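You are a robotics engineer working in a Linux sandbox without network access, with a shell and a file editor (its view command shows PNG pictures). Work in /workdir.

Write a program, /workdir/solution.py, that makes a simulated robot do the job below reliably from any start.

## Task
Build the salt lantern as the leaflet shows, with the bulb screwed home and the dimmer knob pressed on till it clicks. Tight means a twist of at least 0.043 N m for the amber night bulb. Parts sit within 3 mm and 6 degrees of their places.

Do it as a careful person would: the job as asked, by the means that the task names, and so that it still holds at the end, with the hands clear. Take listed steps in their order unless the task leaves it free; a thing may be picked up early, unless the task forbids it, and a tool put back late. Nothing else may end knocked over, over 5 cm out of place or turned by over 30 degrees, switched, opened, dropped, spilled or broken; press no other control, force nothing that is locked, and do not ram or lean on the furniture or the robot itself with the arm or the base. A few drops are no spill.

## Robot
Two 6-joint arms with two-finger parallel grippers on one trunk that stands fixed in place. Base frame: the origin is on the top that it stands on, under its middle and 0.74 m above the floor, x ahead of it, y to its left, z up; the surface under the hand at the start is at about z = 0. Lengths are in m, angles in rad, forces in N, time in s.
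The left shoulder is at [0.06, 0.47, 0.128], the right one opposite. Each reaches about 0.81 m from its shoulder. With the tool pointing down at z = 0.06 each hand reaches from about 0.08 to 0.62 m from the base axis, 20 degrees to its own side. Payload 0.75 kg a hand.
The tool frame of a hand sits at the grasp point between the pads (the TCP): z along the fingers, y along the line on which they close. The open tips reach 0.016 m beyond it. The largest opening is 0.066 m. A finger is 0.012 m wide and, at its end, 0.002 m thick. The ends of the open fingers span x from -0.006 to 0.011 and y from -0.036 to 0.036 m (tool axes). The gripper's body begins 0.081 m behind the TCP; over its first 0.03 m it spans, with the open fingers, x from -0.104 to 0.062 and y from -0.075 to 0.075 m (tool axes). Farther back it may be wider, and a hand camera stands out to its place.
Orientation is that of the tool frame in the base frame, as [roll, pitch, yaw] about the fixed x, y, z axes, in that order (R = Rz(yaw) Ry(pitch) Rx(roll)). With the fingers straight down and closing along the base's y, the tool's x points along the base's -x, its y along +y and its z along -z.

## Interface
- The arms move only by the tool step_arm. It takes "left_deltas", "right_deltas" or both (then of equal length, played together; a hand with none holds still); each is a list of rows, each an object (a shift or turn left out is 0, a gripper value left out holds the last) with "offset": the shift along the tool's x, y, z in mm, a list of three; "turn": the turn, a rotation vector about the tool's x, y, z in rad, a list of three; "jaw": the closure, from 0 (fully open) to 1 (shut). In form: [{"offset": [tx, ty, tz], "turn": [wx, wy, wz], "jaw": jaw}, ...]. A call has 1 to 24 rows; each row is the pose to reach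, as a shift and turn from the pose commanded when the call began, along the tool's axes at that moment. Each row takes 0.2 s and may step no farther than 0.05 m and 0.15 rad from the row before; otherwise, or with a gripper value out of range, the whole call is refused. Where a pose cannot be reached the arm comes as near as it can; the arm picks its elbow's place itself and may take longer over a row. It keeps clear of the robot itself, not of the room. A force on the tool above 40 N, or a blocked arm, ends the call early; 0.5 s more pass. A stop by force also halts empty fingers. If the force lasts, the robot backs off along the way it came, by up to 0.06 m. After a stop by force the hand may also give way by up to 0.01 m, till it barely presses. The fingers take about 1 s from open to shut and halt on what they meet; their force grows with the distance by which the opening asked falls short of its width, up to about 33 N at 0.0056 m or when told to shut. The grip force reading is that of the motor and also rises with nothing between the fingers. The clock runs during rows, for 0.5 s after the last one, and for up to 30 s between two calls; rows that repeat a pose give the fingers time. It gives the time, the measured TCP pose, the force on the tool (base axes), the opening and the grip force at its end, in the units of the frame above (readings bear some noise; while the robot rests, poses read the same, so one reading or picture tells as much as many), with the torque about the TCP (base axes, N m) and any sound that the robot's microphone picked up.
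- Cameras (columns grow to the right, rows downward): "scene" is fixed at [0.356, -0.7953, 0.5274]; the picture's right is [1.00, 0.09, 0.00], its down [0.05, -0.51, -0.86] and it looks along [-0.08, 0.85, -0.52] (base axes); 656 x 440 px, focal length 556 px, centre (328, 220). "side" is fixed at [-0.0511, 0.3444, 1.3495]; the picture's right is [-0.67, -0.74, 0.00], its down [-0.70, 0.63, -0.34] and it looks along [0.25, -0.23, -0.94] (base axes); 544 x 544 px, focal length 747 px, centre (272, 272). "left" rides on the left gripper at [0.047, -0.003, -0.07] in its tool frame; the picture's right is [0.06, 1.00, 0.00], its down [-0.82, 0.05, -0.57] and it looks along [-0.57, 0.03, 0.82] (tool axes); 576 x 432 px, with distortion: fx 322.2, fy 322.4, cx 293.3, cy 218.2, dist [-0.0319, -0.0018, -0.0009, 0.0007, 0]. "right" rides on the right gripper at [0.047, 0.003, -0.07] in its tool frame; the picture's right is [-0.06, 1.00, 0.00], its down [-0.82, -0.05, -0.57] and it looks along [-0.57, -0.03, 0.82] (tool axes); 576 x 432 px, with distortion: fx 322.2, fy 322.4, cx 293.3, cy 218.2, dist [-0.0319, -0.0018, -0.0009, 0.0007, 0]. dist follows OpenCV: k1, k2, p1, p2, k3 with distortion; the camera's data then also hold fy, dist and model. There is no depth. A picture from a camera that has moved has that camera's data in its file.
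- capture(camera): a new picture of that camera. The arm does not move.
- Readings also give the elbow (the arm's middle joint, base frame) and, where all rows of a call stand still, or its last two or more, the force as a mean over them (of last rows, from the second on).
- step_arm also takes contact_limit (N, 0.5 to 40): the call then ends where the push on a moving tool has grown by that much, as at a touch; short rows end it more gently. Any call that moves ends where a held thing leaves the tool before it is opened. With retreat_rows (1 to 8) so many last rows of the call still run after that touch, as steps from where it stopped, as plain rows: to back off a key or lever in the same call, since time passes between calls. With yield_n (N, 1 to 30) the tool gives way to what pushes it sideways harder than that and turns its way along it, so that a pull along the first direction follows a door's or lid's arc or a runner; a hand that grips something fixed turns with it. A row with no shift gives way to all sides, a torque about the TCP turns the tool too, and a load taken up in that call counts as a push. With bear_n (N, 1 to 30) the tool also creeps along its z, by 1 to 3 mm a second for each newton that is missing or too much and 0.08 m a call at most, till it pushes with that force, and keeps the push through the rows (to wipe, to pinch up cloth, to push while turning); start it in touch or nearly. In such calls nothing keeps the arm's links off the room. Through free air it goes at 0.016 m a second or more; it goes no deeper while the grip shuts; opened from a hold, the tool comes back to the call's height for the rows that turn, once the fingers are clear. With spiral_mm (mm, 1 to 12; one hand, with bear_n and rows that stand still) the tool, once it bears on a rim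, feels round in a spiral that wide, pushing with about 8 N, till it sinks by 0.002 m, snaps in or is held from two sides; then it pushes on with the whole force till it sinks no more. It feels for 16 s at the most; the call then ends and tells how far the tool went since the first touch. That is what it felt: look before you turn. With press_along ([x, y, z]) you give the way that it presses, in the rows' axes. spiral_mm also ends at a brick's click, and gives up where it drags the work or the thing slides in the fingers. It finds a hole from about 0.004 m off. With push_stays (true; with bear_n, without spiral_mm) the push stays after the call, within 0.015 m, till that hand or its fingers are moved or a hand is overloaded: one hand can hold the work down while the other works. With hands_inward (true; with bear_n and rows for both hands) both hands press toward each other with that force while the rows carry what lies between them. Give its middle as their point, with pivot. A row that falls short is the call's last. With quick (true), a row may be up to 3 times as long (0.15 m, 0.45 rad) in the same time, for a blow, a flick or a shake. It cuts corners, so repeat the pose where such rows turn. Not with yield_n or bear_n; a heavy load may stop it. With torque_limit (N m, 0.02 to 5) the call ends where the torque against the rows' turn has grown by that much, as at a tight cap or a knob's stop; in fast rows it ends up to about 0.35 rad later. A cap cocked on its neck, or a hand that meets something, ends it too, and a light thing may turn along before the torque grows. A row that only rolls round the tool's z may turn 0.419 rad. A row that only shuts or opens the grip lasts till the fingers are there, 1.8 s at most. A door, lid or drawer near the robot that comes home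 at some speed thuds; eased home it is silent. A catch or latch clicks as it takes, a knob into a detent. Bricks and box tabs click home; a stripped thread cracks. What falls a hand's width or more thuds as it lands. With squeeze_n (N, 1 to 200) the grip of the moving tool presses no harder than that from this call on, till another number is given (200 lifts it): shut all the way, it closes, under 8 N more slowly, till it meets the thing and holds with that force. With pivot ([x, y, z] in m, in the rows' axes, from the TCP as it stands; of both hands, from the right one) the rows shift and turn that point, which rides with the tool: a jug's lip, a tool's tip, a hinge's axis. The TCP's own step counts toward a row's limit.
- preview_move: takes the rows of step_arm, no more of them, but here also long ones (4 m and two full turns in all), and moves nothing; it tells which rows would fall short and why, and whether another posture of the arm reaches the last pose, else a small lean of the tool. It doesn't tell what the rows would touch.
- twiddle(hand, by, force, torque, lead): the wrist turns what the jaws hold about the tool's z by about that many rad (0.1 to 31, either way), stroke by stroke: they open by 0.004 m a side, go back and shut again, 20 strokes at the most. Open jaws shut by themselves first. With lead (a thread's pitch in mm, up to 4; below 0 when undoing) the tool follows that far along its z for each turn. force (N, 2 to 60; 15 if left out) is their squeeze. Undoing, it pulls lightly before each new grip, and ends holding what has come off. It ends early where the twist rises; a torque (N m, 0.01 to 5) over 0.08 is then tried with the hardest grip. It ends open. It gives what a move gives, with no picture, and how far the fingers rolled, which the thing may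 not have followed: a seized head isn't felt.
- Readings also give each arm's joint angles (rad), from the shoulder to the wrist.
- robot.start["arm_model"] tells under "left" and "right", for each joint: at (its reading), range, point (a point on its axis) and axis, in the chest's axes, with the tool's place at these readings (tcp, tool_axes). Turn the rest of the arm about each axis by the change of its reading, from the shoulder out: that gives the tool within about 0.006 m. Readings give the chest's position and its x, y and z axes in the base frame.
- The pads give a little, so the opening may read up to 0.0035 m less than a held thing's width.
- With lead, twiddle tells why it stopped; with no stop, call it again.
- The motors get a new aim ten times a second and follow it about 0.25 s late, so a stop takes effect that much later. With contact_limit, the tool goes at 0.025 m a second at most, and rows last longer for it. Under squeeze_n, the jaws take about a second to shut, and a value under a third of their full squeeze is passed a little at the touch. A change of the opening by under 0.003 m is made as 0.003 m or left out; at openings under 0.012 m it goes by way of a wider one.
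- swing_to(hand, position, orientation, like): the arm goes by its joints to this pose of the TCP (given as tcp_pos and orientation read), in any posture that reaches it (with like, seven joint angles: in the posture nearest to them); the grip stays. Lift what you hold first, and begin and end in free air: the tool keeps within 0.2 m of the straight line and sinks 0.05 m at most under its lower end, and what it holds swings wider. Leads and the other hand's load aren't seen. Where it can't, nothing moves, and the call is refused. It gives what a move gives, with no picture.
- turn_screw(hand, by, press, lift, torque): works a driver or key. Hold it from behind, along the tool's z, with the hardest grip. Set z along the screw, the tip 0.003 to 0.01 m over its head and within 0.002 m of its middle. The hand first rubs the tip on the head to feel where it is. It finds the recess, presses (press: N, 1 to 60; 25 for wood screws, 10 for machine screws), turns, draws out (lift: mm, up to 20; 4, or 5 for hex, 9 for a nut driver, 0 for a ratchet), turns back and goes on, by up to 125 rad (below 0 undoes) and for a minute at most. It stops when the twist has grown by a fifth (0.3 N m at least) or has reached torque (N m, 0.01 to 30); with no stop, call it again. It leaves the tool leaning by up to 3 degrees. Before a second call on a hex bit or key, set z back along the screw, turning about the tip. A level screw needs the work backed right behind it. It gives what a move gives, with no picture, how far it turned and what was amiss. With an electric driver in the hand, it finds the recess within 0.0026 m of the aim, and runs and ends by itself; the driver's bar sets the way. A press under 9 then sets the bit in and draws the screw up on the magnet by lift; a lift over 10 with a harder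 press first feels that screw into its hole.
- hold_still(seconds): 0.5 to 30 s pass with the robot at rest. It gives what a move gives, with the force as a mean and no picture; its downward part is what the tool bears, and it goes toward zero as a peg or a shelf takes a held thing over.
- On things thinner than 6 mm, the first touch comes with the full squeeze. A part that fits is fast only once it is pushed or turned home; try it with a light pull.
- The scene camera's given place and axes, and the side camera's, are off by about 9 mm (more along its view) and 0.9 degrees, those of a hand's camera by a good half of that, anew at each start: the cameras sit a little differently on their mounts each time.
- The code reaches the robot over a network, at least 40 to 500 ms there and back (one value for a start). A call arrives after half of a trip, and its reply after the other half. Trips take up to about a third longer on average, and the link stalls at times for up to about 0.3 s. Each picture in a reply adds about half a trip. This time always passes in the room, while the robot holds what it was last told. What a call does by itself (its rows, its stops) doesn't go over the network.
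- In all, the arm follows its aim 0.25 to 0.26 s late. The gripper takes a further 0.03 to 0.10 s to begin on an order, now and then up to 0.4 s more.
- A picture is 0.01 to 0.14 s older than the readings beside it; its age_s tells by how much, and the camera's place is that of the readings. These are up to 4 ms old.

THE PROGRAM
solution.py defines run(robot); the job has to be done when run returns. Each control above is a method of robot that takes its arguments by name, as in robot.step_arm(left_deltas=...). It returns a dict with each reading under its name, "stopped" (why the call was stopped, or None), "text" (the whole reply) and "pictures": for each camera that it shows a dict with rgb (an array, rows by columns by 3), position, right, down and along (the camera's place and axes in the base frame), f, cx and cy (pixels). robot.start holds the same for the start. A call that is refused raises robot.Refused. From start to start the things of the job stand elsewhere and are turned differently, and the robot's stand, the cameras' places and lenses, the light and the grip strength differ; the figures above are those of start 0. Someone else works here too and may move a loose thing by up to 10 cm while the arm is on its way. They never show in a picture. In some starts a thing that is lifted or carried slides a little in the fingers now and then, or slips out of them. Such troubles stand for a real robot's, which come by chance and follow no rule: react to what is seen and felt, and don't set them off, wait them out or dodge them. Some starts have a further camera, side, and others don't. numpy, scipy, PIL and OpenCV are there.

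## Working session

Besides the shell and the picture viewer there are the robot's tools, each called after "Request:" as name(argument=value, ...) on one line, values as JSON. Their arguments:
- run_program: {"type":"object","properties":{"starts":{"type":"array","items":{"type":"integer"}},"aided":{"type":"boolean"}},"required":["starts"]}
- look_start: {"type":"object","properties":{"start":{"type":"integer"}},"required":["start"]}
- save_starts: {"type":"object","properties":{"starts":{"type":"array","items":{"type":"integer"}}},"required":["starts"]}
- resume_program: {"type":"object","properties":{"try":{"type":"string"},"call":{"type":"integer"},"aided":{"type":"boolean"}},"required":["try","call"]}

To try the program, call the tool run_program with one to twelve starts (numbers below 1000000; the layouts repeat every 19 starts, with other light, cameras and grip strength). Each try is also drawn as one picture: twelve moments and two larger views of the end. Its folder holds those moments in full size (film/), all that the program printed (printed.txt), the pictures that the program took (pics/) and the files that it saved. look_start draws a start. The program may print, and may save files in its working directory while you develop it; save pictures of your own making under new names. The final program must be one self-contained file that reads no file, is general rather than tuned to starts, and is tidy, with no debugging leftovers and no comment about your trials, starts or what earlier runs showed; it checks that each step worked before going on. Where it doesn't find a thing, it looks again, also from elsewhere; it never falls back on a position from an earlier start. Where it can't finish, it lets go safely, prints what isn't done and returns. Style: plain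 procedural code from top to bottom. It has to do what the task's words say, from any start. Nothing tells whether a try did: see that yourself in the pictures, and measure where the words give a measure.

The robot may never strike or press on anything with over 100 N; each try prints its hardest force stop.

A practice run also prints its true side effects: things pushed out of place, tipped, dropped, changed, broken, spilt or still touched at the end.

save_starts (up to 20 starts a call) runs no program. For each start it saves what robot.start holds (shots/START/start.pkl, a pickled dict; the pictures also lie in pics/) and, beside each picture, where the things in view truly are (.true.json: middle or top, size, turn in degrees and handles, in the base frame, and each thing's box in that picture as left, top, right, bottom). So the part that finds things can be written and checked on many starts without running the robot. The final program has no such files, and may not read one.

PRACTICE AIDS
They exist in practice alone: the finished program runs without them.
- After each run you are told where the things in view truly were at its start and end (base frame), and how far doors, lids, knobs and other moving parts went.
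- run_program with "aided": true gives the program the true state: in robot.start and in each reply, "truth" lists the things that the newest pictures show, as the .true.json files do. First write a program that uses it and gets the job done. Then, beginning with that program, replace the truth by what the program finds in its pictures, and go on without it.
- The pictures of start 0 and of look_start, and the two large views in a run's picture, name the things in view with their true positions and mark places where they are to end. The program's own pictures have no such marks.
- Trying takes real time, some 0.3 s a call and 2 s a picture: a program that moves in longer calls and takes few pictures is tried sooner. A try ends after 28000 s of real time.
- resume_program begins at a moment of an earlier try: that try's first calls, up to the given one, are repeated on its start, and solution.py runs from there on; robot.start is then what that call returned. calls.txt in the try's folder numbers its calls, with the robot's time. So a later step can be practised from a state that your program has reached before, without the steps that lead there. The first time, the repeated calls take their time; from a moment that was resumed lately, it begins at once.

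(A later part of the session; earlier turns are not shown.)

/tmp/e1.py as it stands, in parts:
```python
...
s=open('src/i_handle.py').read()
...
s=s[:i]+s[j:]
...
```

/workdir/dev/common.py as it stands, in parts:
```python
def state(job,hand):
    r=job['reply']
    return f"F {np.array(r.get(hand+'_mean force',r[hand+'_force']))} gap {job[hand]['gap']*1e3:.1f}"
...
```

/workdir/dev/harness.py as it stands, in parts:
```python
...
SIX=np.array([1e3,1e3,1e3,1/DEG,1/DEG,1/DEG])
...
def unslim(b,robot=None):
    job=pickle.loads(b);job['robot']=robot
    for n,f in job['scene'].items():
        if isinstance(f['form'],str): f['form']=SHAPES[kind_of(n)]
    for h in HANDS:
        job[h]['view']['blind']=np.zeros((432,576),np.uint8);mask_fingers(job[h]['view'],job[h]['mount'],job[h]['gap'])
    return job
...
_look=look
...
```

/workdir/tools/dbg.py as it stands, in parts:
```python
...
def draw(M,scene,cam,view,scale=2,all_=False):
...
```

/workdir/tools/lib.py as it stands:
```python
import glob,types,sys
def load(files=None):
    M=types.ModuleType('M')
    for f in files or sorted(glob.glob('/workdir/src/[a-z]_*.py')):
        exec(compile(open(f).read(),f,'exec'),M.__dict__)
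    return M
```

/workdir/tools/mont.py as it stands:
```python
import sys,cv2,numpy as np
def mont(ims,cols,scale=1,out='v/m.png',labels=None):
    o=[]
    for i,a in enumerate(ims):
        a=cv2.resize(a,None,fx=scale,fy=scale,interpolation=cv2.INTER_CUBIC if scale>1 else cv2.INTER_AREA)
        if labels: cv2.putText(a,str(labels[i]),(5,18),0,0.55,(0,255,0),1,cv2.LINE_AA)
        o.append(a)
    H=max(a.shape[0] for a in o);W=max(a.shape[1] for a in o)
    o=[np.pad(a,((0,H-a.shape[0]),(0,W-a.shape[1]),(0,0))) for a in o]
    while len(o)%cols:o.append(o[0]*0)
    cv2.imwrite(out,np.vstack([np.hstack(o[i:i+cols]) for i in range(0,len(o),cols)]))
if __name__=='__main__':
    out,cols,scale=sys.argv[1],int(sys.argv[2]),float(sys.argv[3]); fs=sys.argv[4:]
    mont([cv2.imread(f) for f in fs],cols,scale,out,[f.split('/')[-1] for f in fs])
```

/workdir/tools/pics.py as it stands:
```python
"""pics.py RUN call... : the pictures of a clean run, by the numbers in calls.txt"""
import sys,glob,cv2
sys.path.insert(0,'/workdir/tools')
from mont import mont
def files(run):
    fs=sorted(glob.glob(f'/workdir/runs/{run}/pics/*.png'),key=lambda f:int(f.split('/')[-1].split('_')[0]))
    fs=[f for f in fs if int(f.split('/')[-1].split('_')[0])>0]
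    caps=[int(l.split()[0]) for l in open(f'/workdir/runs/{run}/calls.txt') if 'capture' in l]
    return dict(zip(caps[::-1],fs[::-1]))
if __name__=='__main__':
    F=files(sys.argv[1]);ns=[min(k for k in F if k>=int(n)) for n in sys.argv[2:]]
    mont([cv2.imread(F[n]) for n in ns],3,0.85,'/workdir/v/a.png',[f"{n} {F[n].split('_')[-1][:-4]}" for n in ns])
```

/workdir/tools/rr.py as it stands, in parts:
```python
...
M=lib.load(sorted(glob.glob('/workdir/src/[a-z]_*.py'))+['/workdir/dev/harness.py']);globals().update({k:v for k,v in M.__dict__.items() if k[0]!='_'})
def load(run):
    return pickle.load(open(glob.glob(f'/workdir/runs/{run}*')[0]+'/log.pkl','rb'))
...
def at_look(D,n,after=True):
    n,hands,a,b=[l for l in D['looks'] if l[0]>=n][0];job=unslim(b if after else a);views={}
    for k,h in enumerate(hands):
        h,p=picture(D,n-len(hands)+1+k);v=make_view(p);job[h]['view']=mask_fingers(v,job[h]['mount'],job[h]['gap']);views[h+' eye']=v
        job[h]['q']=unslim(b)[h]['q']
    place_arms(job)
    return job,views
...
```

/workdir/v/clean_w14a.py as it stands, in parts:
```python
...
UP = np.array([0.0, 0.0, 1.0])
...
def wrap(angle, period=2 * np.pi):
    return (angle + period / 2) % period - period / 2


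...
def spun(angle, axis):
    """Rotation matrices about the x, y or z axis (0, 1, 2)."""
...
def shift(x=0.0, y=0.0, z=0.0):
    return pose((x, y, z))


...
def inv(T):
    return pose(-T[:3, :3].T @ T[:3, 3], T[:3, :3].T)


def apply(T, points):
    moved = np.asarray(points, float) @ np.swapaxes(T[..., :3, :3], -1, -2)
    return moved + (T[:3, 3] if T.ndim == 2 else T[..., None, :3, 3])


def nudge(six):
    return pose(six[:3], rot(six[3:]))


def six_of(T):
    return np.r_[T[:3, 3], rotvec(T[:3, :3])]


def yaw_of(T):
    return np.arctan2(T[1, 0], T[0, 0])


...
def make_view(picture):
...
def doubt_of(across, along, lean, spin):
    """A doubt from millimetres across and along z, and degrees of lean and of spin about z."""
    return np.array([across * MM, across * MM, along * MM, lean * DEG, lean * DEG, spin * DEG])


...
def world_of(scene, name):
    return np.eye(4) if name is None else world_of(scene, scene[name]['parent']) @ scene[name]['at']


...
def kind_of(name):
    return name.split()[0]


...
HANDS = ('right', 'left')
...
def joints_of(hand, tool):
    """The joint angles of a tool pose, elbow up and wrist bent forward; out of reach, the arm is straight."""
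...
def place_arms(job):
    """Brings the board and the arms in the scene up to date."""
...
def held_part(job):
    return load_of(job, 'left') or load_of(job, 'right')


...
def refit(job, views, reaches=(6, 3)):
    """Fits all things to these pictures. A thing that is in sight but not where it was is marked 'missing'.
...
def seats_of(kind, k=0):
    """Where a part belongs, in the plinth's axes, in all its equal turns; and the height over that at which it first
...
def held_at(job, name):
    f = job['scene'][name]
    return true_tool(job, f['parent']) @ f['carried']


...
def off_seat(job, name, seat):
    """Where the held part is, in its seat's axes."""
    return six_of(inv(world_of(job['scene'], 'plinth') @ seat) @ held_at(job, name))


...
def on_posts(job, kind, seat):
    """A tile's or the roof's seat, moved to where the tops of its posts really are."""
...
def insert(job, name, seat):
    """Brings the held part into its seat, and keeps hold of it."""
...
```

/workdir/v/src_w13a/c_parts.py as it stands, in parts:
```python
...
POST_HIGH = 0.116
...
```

Request:
run_program(starts=[242,244], aided=true)

```text
start 242: the program ran to its end; ended at 1376 s after 546 calls; force stops 0; side effects: none; picture: runs/049_start242/film.png
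truly, at the start (base frame, m): lantern plinth middle [0.328, 0.056, 0.034], turned -89.0 degrees; brass reflector middle [0.225, -0.187, 0.012], turned 37.0 degrees; grooved post middle [0.363, -0.093, 0.069], turned -89.0 degrees; grooved post middle [0.364, -0.163, 0.069], turned -89.0 degrees; grooved post middle [0.433, -0.092, 0.069], turned -89.0 degrees; grooved post middle [0.434, -0.162, 0.069], turned -89.0 degrees; salt tile middle [0.269, 0.23, 0.056], turned -89.0 degrees; salt tile middle [0.319, 0.231, 0.056], turned -89.0 degrees; salt tile middle [0.369, 0.232, 0.056], turned -89.0 degrees; salt tile middle [0.419, 0.233, 0.056], turned -89.0 degrees; lantern roof middle [0.321, 0.391, 0.026], turned -89.0 degrees; salt dome middle [0.221, -0.302, 0.027], turned 141.0 degrees; amber night bulb middle [0.304, -0.352, 0.019], turned 36.0 degrees; brass dimmer knob middle [0.386, -0.334, 0.014], turned 146.0 degrees; project board middle [0.346, 0.056, 0.011], turned -89.0 degrees; lantern leaflet middle [0.617, 0.043, 0.133], turned -89.0 degrees
truly, at the end (base frame, m): lantern plinth middle [0.328, 0.057, 0.034], turned -89.0 degrees; brass reflector middle [0.346, 0.058, 0.042], turned 174.0 degrees; grooved post middle [0.399, 0.112, 0.085], turned 2.0 degrees; grooved post middle [0.292, 0.11, 0.085], turned 91.0 degrees; grooved post middle [0.293, 0.002, 0.085], turned -179.0 degrees; grooved post middle [0.401, 0.004, 0.085], turned -90.0 degrees; salt tile middle [0.29, 0.055, 0.086], turned 91.0 degrees; salt tile middle [0.346, 0.113, 0.086], turned 1.0 degrees; salt tile middle [0.402, 0.058, 0.086], turned -89.0 degrees; salt tile middle [0.346, 0.001, 0.086], turned -180.0 degrees; lantern roof middle [0.346, 0.057, 0.144], turned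 91.0 degrees; salt dome middle [0.347, 0.056, 0.163], turned -81.0 degrees; amber night bulb middle [0.346, 0.057, 0.078], turned 174.0 degrees; brass dimmer knob middle [0.25, 0.055, 0.044], turned -77.0 degrees; tray middle [0.306, -0.8, 0.018], turned -90.0 degrees
The lantern is built.

start 244: the program ran to its end; ended at 1177 s after 524 calls; force stops 0; side effects: none; picture: runs/049_start244/film.png
truly, at the start (base frame, m): lantern plinth middle [0.262, -0.042, 0.034], turned -96.0 degrees; brass reflector middle [0.144, -0.286, 0.009], turned -52.0 degrees; grooved post middle [0.321, -0.2, 0.069], turned -90.0 degrees; grooved post middle [0.321, -0.27, 0.069], turned -90.0 degrees; grooved post middle [0.391, -0.2, 0.069], turned -90.0 degrees; grooved post middle [0.391, -0.27, 0.069], turned -90.0 degrees; salt tile middle [0.231, 0.125, 0.056], turned -90.0 degrees; salt tile middle [0.281, 0.125, 0.056], turned -90.0 degrees; salt tile middle [0.331, 0.125, 0.056], turned -90.0 degrees; salt tile middle [0.381, 0.125, 0.056], turned -90.0 degrees; lantern roof middle [0.286, 0.285, 0.026], turned -90.0 degrees; salt dome middle [0.182, -0.376, 0.027], turned 120.0 degrees; amber night bulb middle [0.434, -0.29, 0.019], turned 149.0 degrees; brass dimmer knob middle [0.261, -0.33, 0.014], turned 23.0 degrees; project board middle [0.306, -0.05, 0.011], turned -90.0 degrees; lantern leaflet middle [0.564, -0.124, 0.133], turned -89.0 degrees
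truly, at the end (base frame, m): lantern plinth middle [0.262, -0.044, 0.034], turned -96.0 degrees; brass reflector middle [0.28, -0.045, 0.042], turned -149.0 degrees; grooved post middle [0.34, 0.002, 0.085], turned -6.0 degrees; grooved post middle [0.221, -0.094, 0.085], turned 173.0 degrees; grooved post middle [0.328, -0.105, 0.085], turned -96.0 degrees; grooved post middle [0.232, 0.014, 0.085], turned 84.0 degrees; salt tile middle [0.274, -0.102, 0.086], turned 174.0 degrees; salt tile middle [0.337, -0.052, 0.086], turned -96.0 degrees; salt tile middle [0.225, -0.04, 0.086], turned 85.0 degrees; salt tile middle [0.286, 0.009, 0.086], turned -7.0 degrees; lantern roof middle [0.28, -0.046, 0.144], turned 174.0 degrees; salt dome middle [0.281, -0.045, 0.163], turned 23.0 degrees; amber night bulb middle [0.28, -0.046, 0.078], turned 48.0 degrees; brass dimmer knob middle [0.185, -0.035, 0.044], turned -74.0 degrees; lantern leaflet middle [0.564, -0.124, 0.133], turned -89.0 degrees
Setback: the knob is not where it was.
The lantern is built.
```

```bash
cd /workdir; cp v/clean_w14a.py solution.py; cat > tools/crop.py <<'EOF'
import sys,cv2,numpy as np
sys.path.insert(0,'/workdir/tools')
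from mont import mont
from pics import files
F=files(sys.argv[1]);x0,y0,x1,y1=map(int,sys.argv[2].split(','));s=float(sys.argv[3]);c=int(sys.argv[4]);ns=[min(k for k in F if k>=int(n)) for n in sys.argv[5:]]
mont([cv2.resize(np.uint8(255*(cv2.imread(F[n])[y0:y1,x0:x1]/255)**0.65),None,fx=s,fy=s,interpolation=cv2.INTER_CUBIC) for n in ns],c,1,'/workdir/v/a.png',[f"{n} {F[n].split('_')[-1][:-4]}" for n in ns])
EOF
python3 tools/crop.py 048_start242 230,20,430,240 2.2 4 375 378 381 385 388 391 398 401 411 418 421 431; grep -n "tile" runs/049_start242/log.txt | sed -n 1,30p | cut -c1-170
```

```text
152:[329] PICK tile 3 left tilt -20 z 56
153:[333]    eye tile 3 [-0.3 -0.2  0.   0.1 -0.1 -0.8] 0.98/87
154:[335]    eye tile 3 [-0.  -0.1  0.   0.1 -0.  -0. ] 0.99/90
157:[340] MARK tile 3 held cpu 50.94 wall 810.08
163:[351] ENTER tile 3 True 9.75
167:[356] MARK tile 3 in cpu 52.82 wall 853.96
168:[360] BUILT tile 3 0 [-1.3 -0.4  0.2  0.1  0.6 -0.7] 0.94/150
170:[362] PICK tile 2 left tilt -10 z 56
171:[365]    eye tile 2 [-0.3 -0.6 -0.   0.  -0.   0.2] 0.89/88
172:[367]    eye tile 2 [-0.  -0.4  0.  -0.  -0.  -0. ] 0.92/89
175:[372] MARK tile 2 held cpu 54.33 wall 878.83
181:[382] ENTER tile 2 True 8.62
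184:[387] look ('left', 'right') [False, True] board:1.00/83 tile2:1.00/63 plinth:0.87/71
186:[387] MARK tile 2 in cpu 56.43 wall 917.10
187:[391] BUILT tile 2 1 [ 0.1 -0.6 -0.2 -0.2 -0.1  0.3] 0.97/120
189:[393] PICK tile 1 left tilt 0 z 56
190:[396]    eye tile 1 [-0.3 -0.1  0.  -0.  -0.   0. ] 0.92/64
191:[398]    eye tile 1 [-0.1 -0.1  0.  -0.  -0.  -0.1] 0.92/64
194:[403] MARK tile 1 held cpu 57.96 wall 944.08
204:[418] ENTER tile 1 True 8.86
207:[423] look ('left', 'right') [False, True] board:0.98/52 tile1:0.83/78
209:[423] MARK tile 1 in cpu 60.09 wall 990.54
210:[427] BUILT tile 1 2 [ 0.9 -0.8 -0.3  0.6 -0.2 -0.2] 0.93/133
212:[429] PICK tile 0 left tilt 0 z 56
213:[432]    eye tile 0 [-0.2 -0.2  0.   0.  -0.   0.1] 0.95/64
214:[434]    eye tile 0 [ 0.1 -0.2 -0.  -0.   0.   0. ] 0.94/64
216:[439] look ('left',) [False] board:0.79/39 tile0:0.89/45 knob:0.79/19
218:[439] MARK tile 0 held cpu 61.38 wall 1015.81
230:[457] ENTER tile 0 False -0.27
240:[471] ENTER tile 0 True 8.18
```

View /workdir/v/a.png

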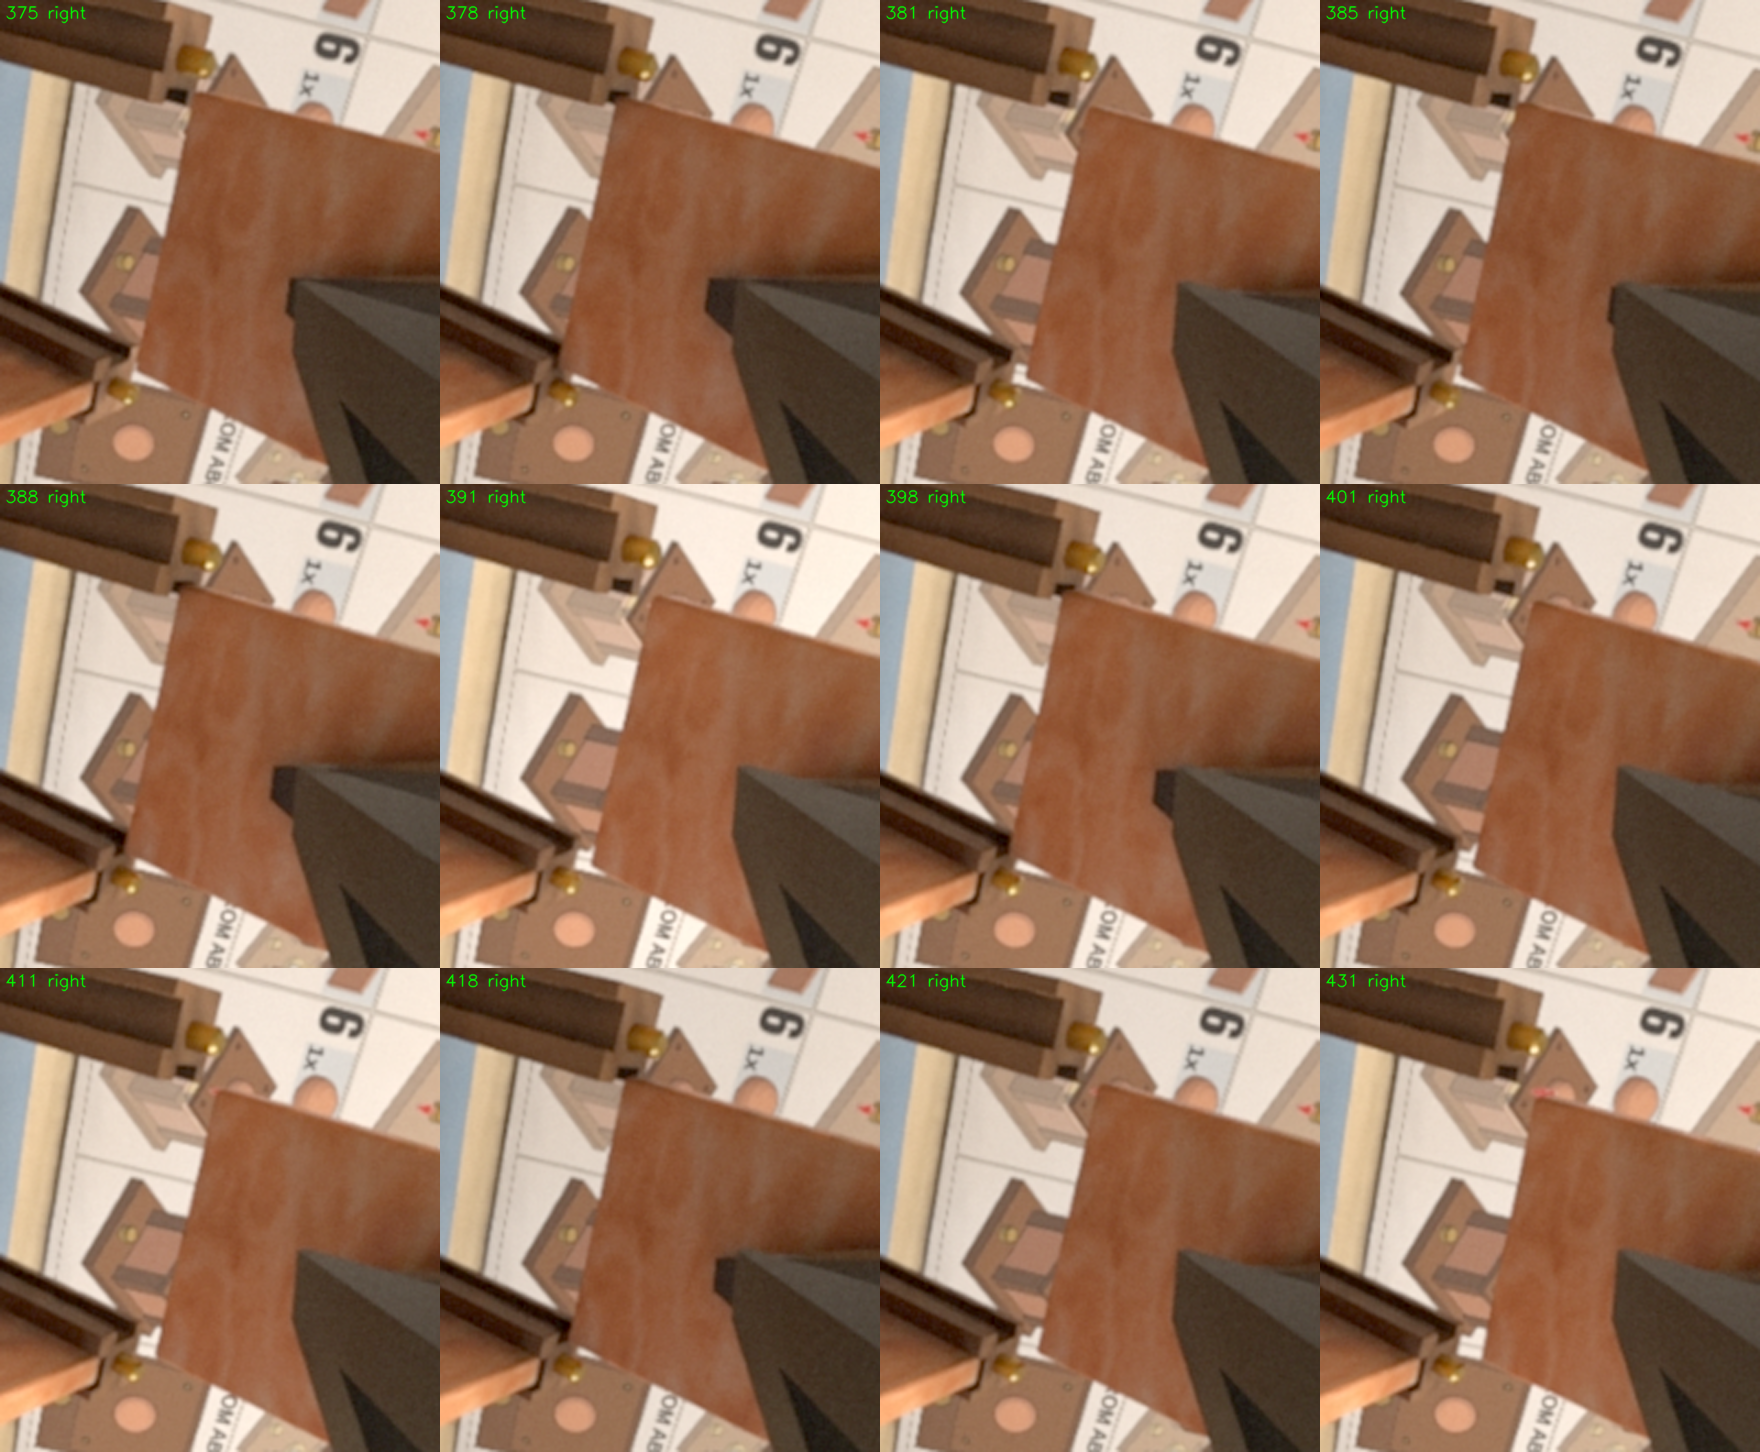

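```bash
cd /workdir; cat > tools/t_242.py <<'EOF'
import sys;sys.path.insert(0,'/workdir/tools')
from rr import *
import json
from pics import files
np.set_printoptions(precision=1,suppress=True,linewidth=200)
D=load('049_start242');F=files('048_start242')
job,_=at_look(D,378)
name=held_part(job);print(name,job['built'])
def pic(n):
    p=json.load(open(F[n][:-3]+'json'));p['rgb']=cv2.imread(F[n])[...,::-1].copy();return F[n].split('_')[-1][:-4],p
class R:
    def __init__(s): s.q=[]
    def capture(s,camera): 
        h,p=s.q.pop(0);assert h==camera;return {'pictures':{h:p},'text':''}
job['robot']=R()
M.listen=lambda job,r:r
seat=min(seats_of('tile',1)[0],key=lambda s:np.linalg.norm(off_seat(job,name,s)[3:]))
ims=[];lab=[]
for n in map(int,sys.argv[1:]):
    job['robot'].q=[pic(n),pic(n+1)]
    for h,p in job['robot'].q: job[h]['q']=joints_of(h,make_view(p)['given']@inv(job[h]['given mount']))
    place_arms(job)
    views=M._look(job,'left','right');f=job['scene'][name]
    print(n,[job[h]['located'] for h in HANDS],'off',off_seat(job,name,on_posts(job,'tile',seat)@shift(z=seats_of('tile')[1]))*SIX,f"{f['support']:.2f}/{f['count']}",'slip',six_of(inv(f['gripped'])@f['at'])*SIX,*[f"{p}:{job['scene'][p]['support']:.2f}" for p in job['scene'] if 'post' in p])
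    for e,v in views.items():
        a=dbg.draw(M,job['scene'],e,v,3);ims.append(a[0:720,600:1320]);lab.append(f'{n} {e}')
for k in range(4):
    p=job['built']['post',k];print(k,p,six_of(inv(seats_of('post',k)[0][0])@job['scene'][p]['at'])*SIX)
mont(ims[:6],3,0.85,'v/a.png',lab[:6])
EOF
python3 tools/t_242.py 374 377 380 384 387 390 394 397 400 404 407 410 414 417 420 424 427 430
```

```text
tile 2 {('knob', 0): 'knob', ('reflector', 0): 'reflector', ('bulb', 0): 'bulb', ('post', 2): 'post 2', ('post', 3): 'post 3', ('post', 1): 'post 0', ('post', 0): 'post 1', ('tile', 0): 'tile 3'}
374 [True, True] off [-0.3  1.2  9.  -1.3 -2.9 -0.1] 0.88/130 slip [ 0.1 -0.9  0.7 -1.  -0.   0.2] post 0:0.87 post 1:0.78 post 2:0.94 post 3:0.88
377 [True, True] off [ 1.9 -1.1  0.4 -0.7 -0.9 -0.9] 0.89/151 slip [ 0.2 -0.1  0.9 -0.  -0.2  0.1] post 0:0.85 post 1:0.79 post 2:0.91 post 3:0.92
380 [True, True] off [ 2.3 -0.7 10.8 -0.2 -0.8 -0.9] 0.89/145 slip [ 0.3  0.3  0.9  0.3 -0.2  0.1] post 0:0.84 post 1:0.77 post 2:0.90 post 3:0.91
384 [True, True] off [ 0.1  0.4  8.4 -1.  -3.  -0.6] 0.89/149 slip [ 0.2  0.4  1.   0.4 -0.2  0.1] post 0:0.83 post 1:0.77 post 2:0.89 post 3:0.94
387 [True, True] off [ 1.6 -0.2  0.5 -0.5 -0.5 -0.3] 0.87/150 slip [ 0.2  0.5  0.9  0.7 -0.2  0.1] post 0:0.87 post 1:0.74 post 2:0.84 post 3:0.95
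390 [True, True] off [ 1.8 -0.7 11.7 -0.4 -0.3 -0.4] 0.91/139 slip [ 0.2  0.6  0.8  0.7 -0.2  0.1] post 0:0.87 post 1:0.79 post 2:0.87 post 3:0.94
394 [True, True] off [ 1.6  1.4  8.  -1.5 -2.8 -0.9] 0.87/148 slip [ 0.2  0.5  0.8  0.6 -0.2  0.1] post 0:0.81 post 1:0.80 post 2:0.87 post 3:0.97
397 [True, True] off [ 1.5  0.2  0.5 -0.5 -0.7 -0.3] 0.79/170 slip [ 0.2  0.7  0.9  0.8 -0.2  0.1] post 0:0.88 post 1:0.76 post 2:0.89 post 3:0.97
400 [True, True] off [ 1.6 -0.4 11.2 -0.  -0.5 -0.4] 0.84/160 slip [ 0.1  1.1  1.   1.1 -0.1  0.1] post 0:0.86 post 1:0.81 post 2:0.88 post 3:0.97
404 [True, True] off [-1.2 -0.5  8.2 -1.8 -3.  -0.2] 0.85/156 slip [ 0.2  0.5  0.9  0.7 -0.2  0.1] post 0:0.88 post 1:0.79 post 2:0.91 post 3:0.92
407 [True, True] off [ 0.7 -1.3  0.4 -0.7 -0.9 -0.4] 0.80/168 slip [ 0.2  1.4  1.   1.7 -0.2  0.1] post 0:0.86 post 1:0.77 post 2:0.90 post 3:0.97
410 [True, True] off [ 1.1 -1.3 12.2 -0.3 -0.9 -0.8] 0.82/157 slip [ 0.2  1.8  1.   2.  -0.2  0.1] post 0:0.84 post 1:0.80 post 2:0.90 post 3:0.96
414 [True, True] off [-0.2  0.9  9.9 -1.2 -3.1 -0.2] 0.85/154 slip [ 0.1  1.8  1.2  2.2 -0.1  0.1] post 0:0.87 post 1:0.78 post 2:0.89 post 3:0.93
417 [True, True] off [ 0.6 -0.4  0.6 -0.5 -1.  -0.7] 0.83/162 slip [ 0.2  2.4  1.1  2.8 -0.2  0.1] post 0:0.86 post 1:0.72 post 2:0.87 post 3:0.96
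420 [True, True] off [ 0.7  0.7 12.3 -0.4 -0.7 -0.6] 0.87/154 slip [ 0.1  2.6  1.2  3.  -0.1  0.1] post 0:0.86 post 1:0.79 post 2:0.89 post 3:0.96
424 [True, True] off [-0.  -1.7  8.2 -1.6 -3.1 -1.1] 0.82/160 slip [ 0.1  2.5  1.2  2.9 -0.1  0.1] post 0:0.86 post 1:0.79 post 2:0.89 post 3:0.96
427 [True, True] off [ 1.4 -1.5  0.1 -1.  -0.4 -1.5] 0.82/169 slip [ 0.   2.9  1.4  3.2 -0.1  0.1] post 0:0.89 post 1:0.77 post 2:0.89 post 3:0.96
430 [True, True] off [ 1.5 -2.1 11.7 -1.4 -0.7 -1.4] 0.84/161 slip [ 0.1  2.6  1.2  3.  -0.1  0.1] post 0:0.81 post 1:0.79 post 2:0.89 post 3:0.96
0 post 1 [-0.2  0.2  0.3  0.3  0.1  0.2]
1 post 0 [12.3 -4.8 -5.2  0.4 -0.4 -0.1]
2 post 2 [ 0.5 -2.  -1.1  0.4 -0.1  0.3]
3 post 3 [-1.2 -0.1 -1.  -0.1  0.1  0.2]
```

View /workdir/v/a.png

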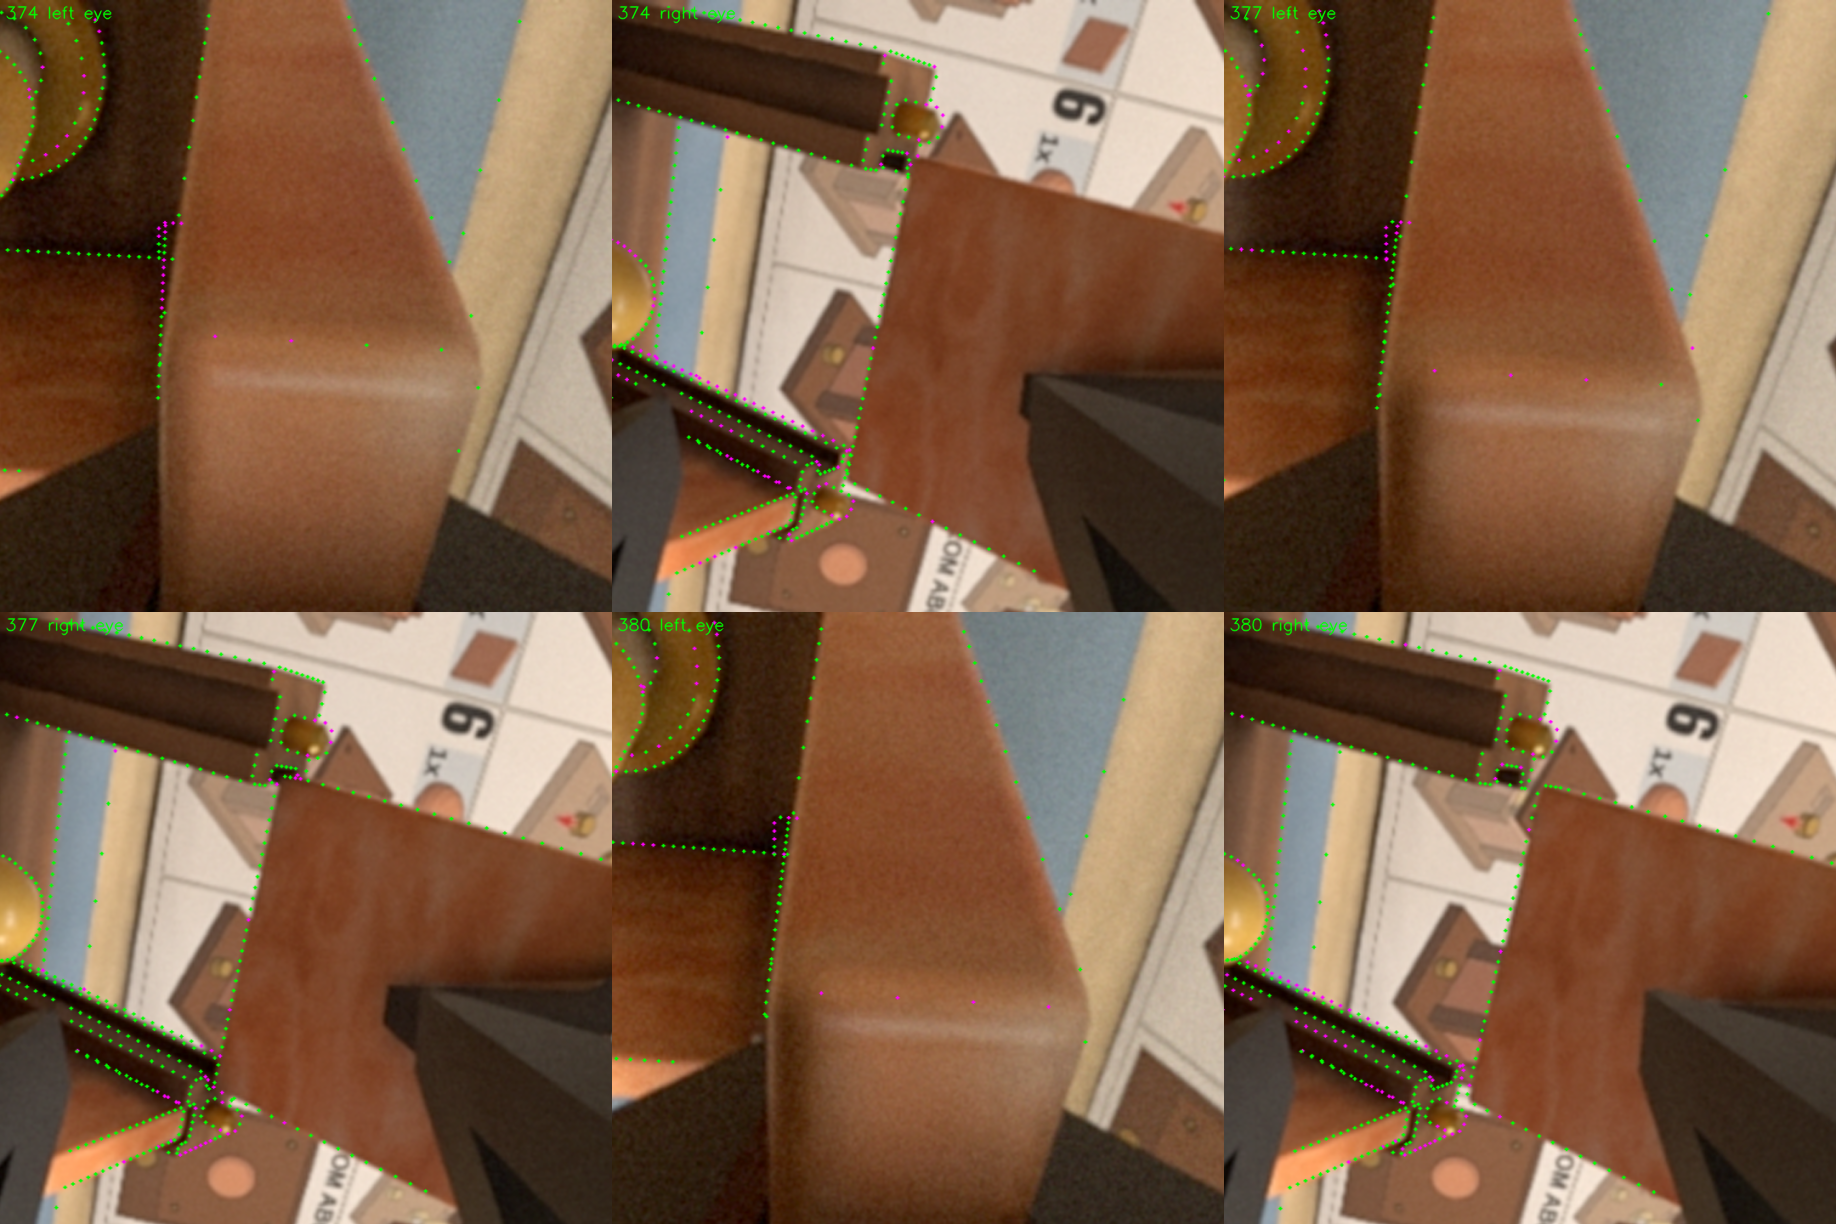

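```bash
cd /workdir; sed -n 1,75p src/c_parts.py; cat > tools/t_drift.py <<'EOF'
import sys;sys.path.insert(0,'/workdir/tools')
from rr import *
import os
np.set_printoptions(precision=1,suppress=True,linewidth=200)
for d in sorted(sum([glob.glob(f'/workdir/runs/{r}_*') for r in sys.argv[1:]],[])):
    D=load(os.path.basename(d));rows={'post':[],'tile':[],'roof':[]};tops=[]
    for n,h,a,b in D['looks']:
        job=pickle.loads(b)
        for (kind,k),name in job['built'].items():
            if kind in rows:
                at=job['scene'][name]['at'];o=min([six_of(inv(s)@at) for s in seats_of(kind,k)[0]],key=lambda o:np.linalg.norm(o[3:]));rows[kind].append(o*SIX)
                if kind=='post': tops.append(np.linalg.norm((apply(at,POST_HIGH*UP)-apply(seats_of(kind,k)[0][0],POST_HIGH*UP))[:2])*1e3)
    print(d[-12:],*[f"{k} {np.abs(v).max(0)}" for k,v in rows.items() if v],'top med %.1f max %.1f'%(np.median(tops),max(tops)))
EOF
python3 tools/t_drift.py 040 045 049; sed -i 's/^    for e,v in views.items():/    print("      ",six_of(inv(seats_of("post",1)[0][0])@job["scene"]["post 0"]["at"])*SIX,job["scene"]["post 0"]["doubt"]*SIX)\n&/' tools/t_242.py; python3 tools/t_242.py 374 377 380 384 387 390 394 397 400 | grep -v "^3\|^4"
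```

```text
# ---------------------------------------------------------------- the kit
# The board's axes: x away from the robot, origin under the mat's middle. The plinth's origin is the foot of its
# socket. Every other part has its origin in the middle of its underside and stands along z as it is built in.

CORNERS = ((1, -1), (1, 1), (-1, 1), (-1, -1))
MAT_TOP = 0.006
RACK_TOP = 0.021
PLINTH_HIGH = 0.030
POST_REACH = 0.054
HOLE_DEEP = 0.014
POST_HIGH = 0.116
TILE_HIGH = 0.100
ROOF_HIGH = 0.012
SOCKET_HIGH = 0.026
SHAFT_AT = -0.096
SHAFT_HIGH = 0.0075
STAND_AT = (-0.080, -0.145)
POSTS_AT = [(0.050 + 0.035 * a, -0.185 + 0.035 * b) for a, b in CORNERS]
TILES_AT = [(x, 0.175) for x in (-0.075, -0.025, 0.025, 0.075)]
ROOF_AT = (-0.020, 0.335, 0.020)


def board_shape():
    blocks = [(0.050, -0.185, 0.120, 0.120), (*STAND_AT, 0.040, 0.040), (0.0, 0.175, 0.190, 0.120)]
    return shape([pit(rectangle(0, 0, 0.280, 0.840), MAT_TOP), circle(*STAND_AT, RACK_TOP, 0.0073, 12)]
                 + [prism(rectangle(*b), MAT_TOP, RACK_TOP, 4 * MM, False) for b in blocks]
                 + [pit(rectangle(*at, 0.0294, 0.0294), RACK_TOP, 4 * MM) for at in POSTS_AT],
                 [block(*b, 0, RACK_TOP) for b in blocks] + [block(0, 0, 0.280, 0.840, 0, MAT_TOP)])


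def plinth_shape():
    slab = (0, -0.018, 0.164, 0.200)
    return shape([prism(rectangle(*slab), -PLINTH_HIGH, 0, 4 * MM, False), circle(0, 0, SOCKET_HIGH, 0.0073, 16)]
                 + [pit(rectangle(a * POST_REACH, b * POST_REACH, 0.0272, 0.0272), 0) for a, b in CORNERS],
                 [block(*slab, -PLINTH_HIGH, 0), rod(0, 0, 0.0102, 0, SOCKET_HIGH),
                  rod(0, SHAFT_AT, 0.0027, 0, SHAFT_HIGH)],
                 [lathe(0, 0, [(0.0102, 0), (0.0102, SOCKET_HIGH)], 3 * MM),
                  lathe(0, SHAFT_AT, [(0.0027, 0), (0.0027, SHAFT_HIGH)])])


def post_shape():
    """Its grooves open to -x and +y."""
    w, near, far, deep, top = 0.013, -0.0045, 0.0089, 0.005, POST_HIGH
    outline = [(-w, -w), (w, -w), (w, w), (far, w), (far, w - deep), (near, w - deep), (near, w),
               (-w, w), (-w, -near), (deep - w, -near), (deep - w, -far), (-w, -far)]
    return shape([prism(outline, 0, top, 2.7 * MM)],
                 [block(deep / 2, -deep / 2, 2 * w - deep, 2 * w - deep, 0, top),
                  block((near - w) / 2, (w - near) / 2, w + near, w + near, 0, top),
                  block((w + far) / 2, 0, w - far, 2 * w, 0, top), block(0, -(w + far) / 2, 2 * w, w - far, 0, top),
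                  rod(0, 0, 0.004, top, top + 0.010)],
                 [lathe(0, 0, [(0.004, top), (0.004, top + 0.010)], 2.6 * MM)])


def tile_shape():
    return shape([prism(rectangle(0, 0, 0.012, 0.090), 0, TILE_HIGH, 3 * MM)],
                 [block(0, 0, 0.011, 0.089, 0.0005, TILE_HIGH - 0.0005)], rounding=0.0015)


def roof_shape():
    return shape([prism(rectangle(0, 0, 0.146, 0.146), 0, ROOF_HIGH, 4 * MM), circle(0, 0, ROOF_HIGH, 0.0216, 30)]
                 + [circle(a * POST_REACH, b * POST_REACH, ROOF_HIGH, 0.0046, 10) for a, b in CORNERS],
                 [block(0, 0, 0.146, 0.146, 0, ROOF_HIGH)])


def leaflet_shape(wide=0.210):
    """It leans back from its lower edge, which runs along y. Its last picture is a dark oblong."""
    back, high = 0.180, 0.268
    slope, face = unit((back, 0, high)), unit((-high, 0, back))
    edges = []
    for outline in (rectangle(0, 0.1614, 2 * wide, 0.3228), rectangle(-0.1485, 0.0643, 0.086, 0.1025)):
        ring = [(0, y, 0) + up * slope for y, up in outline]
        edges += [edge(a, b, face, face) for a, b in zip(ring, ring[1:] + ring[:1])]
    return shape(edges, [block(back * (1 + s) / 2, 0, back * (1 - s), 2 * wide, high * (s - 1 / 12), high * s)
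                         for s in np.arange(1, 12) / 12])

040_start212 post [2.3 1.1 0.8 0.4 0.7 1.6] tile [2.  2.  1.  0.5 1.1 1.1] roof [0.8 0.5 0.7 0.2 0.2 0.1] top med 0.7 max 2.4
040_start213 post [1.1 1.  1.  0.4 0.6 1.2] tile [1.1 1.6 1.1 0.6 1.5 1.7] roof [1.2 0.2 0.7 0.2 0.1 0.1] top med 0.7 max 2.4
040_start214 post [1.9 2.4 2.  0.9 0.7 1.9] tile [1.3 3.4 0.9 0.7 1.1 1.2] roof [0.5 0.7 0.8 0.2 0.2 0.2] top med 1.0 max 4.3
040_start215 post [1.  1.3 3.  0.4 0.6 2.9] tile [1.7 1.9 0.6 0.5 1.  0.6] roof [0.7 1.  0.8 0.1 0.3 0.4] top med 0.4 max 1.7
040_start216 post [1.  1.4 0.6 0.5 0.5 1.4] tile [1.3 1.1 1.  0.9 1.7 0.4] roof [0.8 1.1 0.8 0.1 0.1 0.1] top med 0.6 max 1.2
040_start217 post [1.6 1.3 1.7 0.9 0.6 1.9] tile [1.7 2.5 0.7 0.5 0.7 0.7] roof [1.  0.3 0.7 0.2 0.1 0.3] top med 0.7 max 2.5
040_start218 post [1.1 1.1 1.  0.6 0.6 1.6] tile [2.6 1.9 0.6 0.4 0.6 1.1] roof [0.5 1.2 0.8 0.1 0.1 0.4] top med 0.7 max 1.8
040_start219 post [1.8 1.6 0.6 0.5 0.4 1.3] tile [1.3 2.1 1.6 0.8 0.8 1.3] roof [0.7 1.  0.6 0.4 0.2 0.6] top med 0.6 max 3.0
040_start220 post [1.3 1.2 0.9 0.5 0.7 1.8] tile [1.2 1.1 1.2 0.4 1.  1.3] roof [1.1 0.8 0.9 0.2 0.1 0.3] top med 0.7 max 3.2
040_start221 post [1.6 1.3 2.8 0.7 2.8 1.3] tile [1.4 1.5 1.3 0.7 1.  0.7] roof [0.4 0.5 0.8 0.2 0.  0.3] top med 0.7 max 4.6
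040_start222 post [1.9 1.6 1.2 0.7 0.7 1.7] tile [2.  2.4 1.1 0.5 0.9 0.7] roof [1.  1.4 0.6 0.1 0.1 0.2] top med 0.8 max 3.5
040_start223 post [1.4 1.4 2.1 1.1 0.7 1.4] tile [1.5 1.3 0.7 0.4 0.9 0.4] roof [0.7 0.4 0.8 0.2 0.1 0. ] top med 0.5 max 4.5
045_start228 post [2.3 1.8 0.8 0.5 0.6 2.4] tile [1.6 1.4 1.2 0.5 0.9 1.3] roof [0.6 0.7 1.  0.2 0.3 0.4] top med 0.7 max 3.4
045_start234 post [1.4 2.1 2.7 0.9 0.6 1.8] tile [2.2 3.3 0.7 0.6 1.6 1.8] roof [0.5 0.7 0.8 0.1 0.1 0.1] top med 0.7 max 3.4
049_start242 post [1.7 1.3 3.1 0.7 0.9 1.3] tile [1.4 2.1 1.5 0.6 1.5 0.9] roof [0.3 0.6 0.7 0.1 0.2 0.1] top med 0.5 max 3.5
049_start244 post [1.4 1.  1.4 0.6 0.6 2.5] tile [1.4 1.6 0.7 0.5 0.7 1.3] roof [1.1 0.3 0.8 0.1 0.1 0.1] top med 0.6 max 2.8
tile 2 {('knob', 0): 'knob', ('reflector', 0): 'reflector', ('bulb', 0): 'bulb', ('post', 2): 'post 2', ('post', 3): 'post 3', ('post', 1): 'post 0', ('post', 0): 'post 1', ('tile', 0): 'tile 3'}
       [ 1.2  0.4 -0.1  0.2  0.1 -0.6] [0.5 0.5 0.4 0.3 0.3 0.6]
       [ 2.5 -0.  -0.5  0.3 -0.  -0.7] [0.5 0.5 0.4 0.3 0.3 0.6]
       [ 3.4 -0.6 -1.   0.3 -0.2 -0.6] [0.5 0.5 0.4 0.3 0.3 0.6]
       [ 3.9 -0.9 -1.3  0.3 -0.1 -0.4] [0.5 0.5 0.4 0.3 0.3 0.6]
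       [ 5.  -1.4 -1.7  0.3 -0.  -0.3] [0.5 0.5 0.4 0.3 0.3 0.6]
       [ 5.  -1.5 -2.   0.3 -0.2 -0.2] [0.5 0.5 0.4 0.3 0.3 0.6]
       [ 5.7 -1.9 -2.5  0.4  0.1 -0.2] [0.5 0.5 0.4 0.3 0.3 0.6]
       [ 6.9 -2.3 -3.   0.5 -0.  -0.3] [0.5 0.5 0.4 0.3 0.3 0.6]
       [ 7.  -2.4 -3.1  0.4 -0.2 -0.2] [0.5 0.5 0.4 0.3 0.3 0.6]
0 post 1 [-0.2  0.1  0.3  0.2  0.1  0.3]
1 post 0 [ 7.  -2.4 -3.1  0.4 -0.2 -0.2]
2 post 2 [ 0.2 -1.5 -0.8  0.4 -0.2  0.2]
```

```bash
cd /workdir; cat > tools/t_anchor.py <<'EOF'
import sys;sys.path.insert(0,'/workdir/tools')
import os;os.environ['OMP_NUM_THREADS']='1';os.environ['OPENBLAS_NUM_THREADS']='1'
from rr import *
from multiprocessing import Pool
cv2.setNumThreads(1)
np.set_printoptions(precision=2,suppress=True,linewidth=200)
PLAY=np.array([.6,.6,.2,.1,.1,2])/SIX
POL={'free':None,'seat':(0,1),'clamp':(1,1),'half':(.5,1),'half tight':(.5,.6)}
def one(run):
    D=load(run);out={p:[] for p in POL};state={p:{} for p in POL};tilts=[]
    for n,hands,a,b in D['looks']:
        j=pickle.loads(b)
        if ('post',0) not in j['built'] and not any(k[0]=='post' for k in j['built']): continue
        if ('roof',0) in j['built']: break
        _,views=at_look(D,n)
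        truth=[t for c in D['calls'] if n-len(hands)<c[0]<=n for t in c[3].get('truth',[])]
        for p,pol in POL.items():
            job=unslim(a);ja=unslim(b)
            for k in ('fix','spread'): job[k]=ja[k]
            for h in HANDS: job[h]=ja[h]
            held=held_part(job)
            if held and held in ja['scene']: job['scene'][held]['at']=ja['scene'][held]['at']
            posts={k:nm for (kind,k),nm in job['built'].items() if kind=='post'}
            for k,nm in posts.items():
                if nm in state[p]: job['scene'][nm]=state[p][nm]
            refit(job,{h+' eye':views[h+' eye'] for h in hands if ja[h]['located'] or h==hands[0]})
            sc=job['scene']
            for k,nm in posts.items():
                f=sc[nm];seat=seats_of('post',k)[0][0]
                if pol:
                    f['guess']=seat@nudge(pol[0]*np.clip(six_of(inv(seat)@f['at']),-PLAY,PLAY))
                    if pol[1]<1: f['least']=doubt_of(.4,.2,.15,.5);f['doubt']=np.minimum(f['doubt'],f['least'])
                state[p][nm]=f
            if held and kind_of(held)=='tile' and len(hands)==2:
                c=apply(held_at(job,held),(0,0,.05));T=[t for t in truth if 'tile' in t['name'] and t['centre'][2]>0.16];P=[t for t in truth if 'post' in t['name']];PL=[t for t in truth if 'plinth' in t['name']]
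                if T and P and PL:
                    Rz=spun(wrap(np.radians(PL[0]['yaw'])-yaw_of(world_of(sc,'plinth')),np.pi/2),2)
                    across=held_at(job,held)[:3,0]
                    for nm in posts.values():
                        top=apply(world_of(sc,nm),POST_HIGH*UP)
                        if np.linalg.norm((top-c)[:2])<0.07:
                            rel=Rz@(top-c);e=min([((np.array(t['centre'])-T[0]['centre'])-rel)[:2] for t in P],key=np.linalg.norm)
                            if np.linalg.norm(e)<0.02: out[p].append((abs(e@across[:2])*1e3,np.linalg.norm(e)*1e3))
                    tilts+=[t['tilt'] for t in P]
    return run,out,max(tilts or [0])
if __name__=='__main__':
    runs=[os.path.basename(d) for d in sorted(sum([glob.glob(f'/workdir/runs/{r}*') for r in sys.argv[1:]],[]))];tot={p:[] for p in POL}
    with Pool(2) as P:
        for run,out,t in P.imap(one,runs):
            print(run,'tilt',t,*[f"{p} {np.sqrt((np.array(v)**2).mean(0))}" for p,v in out.items() if v],flush=True)
            for p in POL: tot[p]+=out[p]
    for p,v in tot.items(): v=np.array(v);print(p,len(v),'rms',np.sqrt((v**2).mean(0)),'p95',np.percentile(v,95,axis=0),'max',v.max(0))
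EOF
python3 - <<'EOF'
import sys;sys.path.insert(0,'/workdir/tools')
from rr import *
D=load('049_start242');print([t for t in D['calls'][380][3].get('truth',D['calls'][381][3].get('truth',[]))][:3])
EOF
time timeout 570 python3 tools/t_anchor.py 040 049
```

```text
[{'name': 'lantern plinth', 'centre': [0.328, 0.056, 0.034], 'size': [0.164, 0.2, 0.056], 'yaw': -89.0, 'tilt': 0, 'foot_top_z': [0.006, 0.062]}, {'name': 'brass reflector', 'centre': [0.346, 0.057, 0.042], 'size': [0.052, 0.052, 0.012], 'yaw': 174.0, 'tilt': 0, 'foot_top_z': [0.036, 0.048]}, {'name': 'grooved post', 'centre': [0.399, 0.111, 0.085], 'size': [0.026, 0.026, 0.126], 'yaw': 1.0, 'tilt': 0, 'foot_top_z': [0.022, 0.148]}]
040_start212 tilt 0 free [0.76 0.83] seat [0.46 0.54] clamp [0.58 0.65] half [0.49 0.57] half tight [0.48 0.55]
040_start213 tilt 0 free [0.61 1.02] seat [0.52 0.8 ] clamp [0.57 0.94] half [0.54 0.85] half tight [0.48 0.73]
040_start214 tilt 1 free [1.55 1.91] seat [0.76 0.97] clamp [0.99 1.24] half [0.87 1.09] half tight [0.6  0.81]
040_start215 tilt 0 free [0.69 1.06] seat [0.57 0.97] clamp [0.64 1.02] half [0.59 0.99] half tight [0.53 0.9 ]
040_start216 tilt 0 free [0.41 0.6 ] seat [0.5  0.67] clamp [0.42 0.61] half [0.47 0.65] half tight [0.5  0.68]
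040_start217 tilt 0 free [0.75 0.91] seat [0.63 0.73] clamp [0.61 0.73] half [0.63 0.74] half tight [0.67 0.77]
040_start218 tilt 0 free [0.69 0.86] seat [0.62 0.74] clamp [0.64 0.77] half [0.64 0.76] half tight [0.57 0.67]
040_start219 tilt 0 free [0.91 1.13] seat [0.7  0.93] clamp [0.83 1.05] half [0.76 0.98] half tight [0.64 0.86]
040_start220 tilt 0 free [0.9  1.08] seat [0.66 0.84] clamp [0.8  0.98] half [0.71 0.89] half tight [0.64 0.81]
040_start221 tilt 0 free [0.62 0.75] seat [0.61 0.73] clamp [0.63 0.75] half [0.6  0.72] half tight [0.57 0.69]
040_start222 tilt 1 free [0.95 1.23] seat [0.52 0.73] clamp [0.68 0.92] half [0.58 0.79] half tight [0.54 0.78]
040_start223 tilt 1 free [1.17 1.7 ] seat [0.45 0.81] clamp [0.45 0.9 ] half [0.45 0.84] half tight [0.43 0.76]
049_start242 tilt 6 free [0.73 1.23] seat [0.81 1.23] clamp [0.81 1.23] half [0.8  1.22] half tight [0.74 1.29]
049_start244 tilt 0 free [0.88 1.27] seat [0.69 1.  ] clamp [0.84 1.14] half [0.75 1.05] half tight [0.71 1.  ]
free 298 rms [0.9  1.19] p95 [2.01 2.63] max [3.19 5.2 ]
seat 298 rms [0.63 0.87] p95 [1.07 1.42] max [3.34 5.29]
clamp 298 rms [0.71 0.96] p95 [1.41 1.69] max [3.27 5.28]
half 298 rms [0.66 0.9 ] p95 [1.18 1.48] max [3.33 5.3 ]
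half tight 298 rms [0.59 0.84] p95 [1.06 1.31] max [2.93 5.93]
real	6m10.874s
user	12m3.041s
sys	0m1.201s
```

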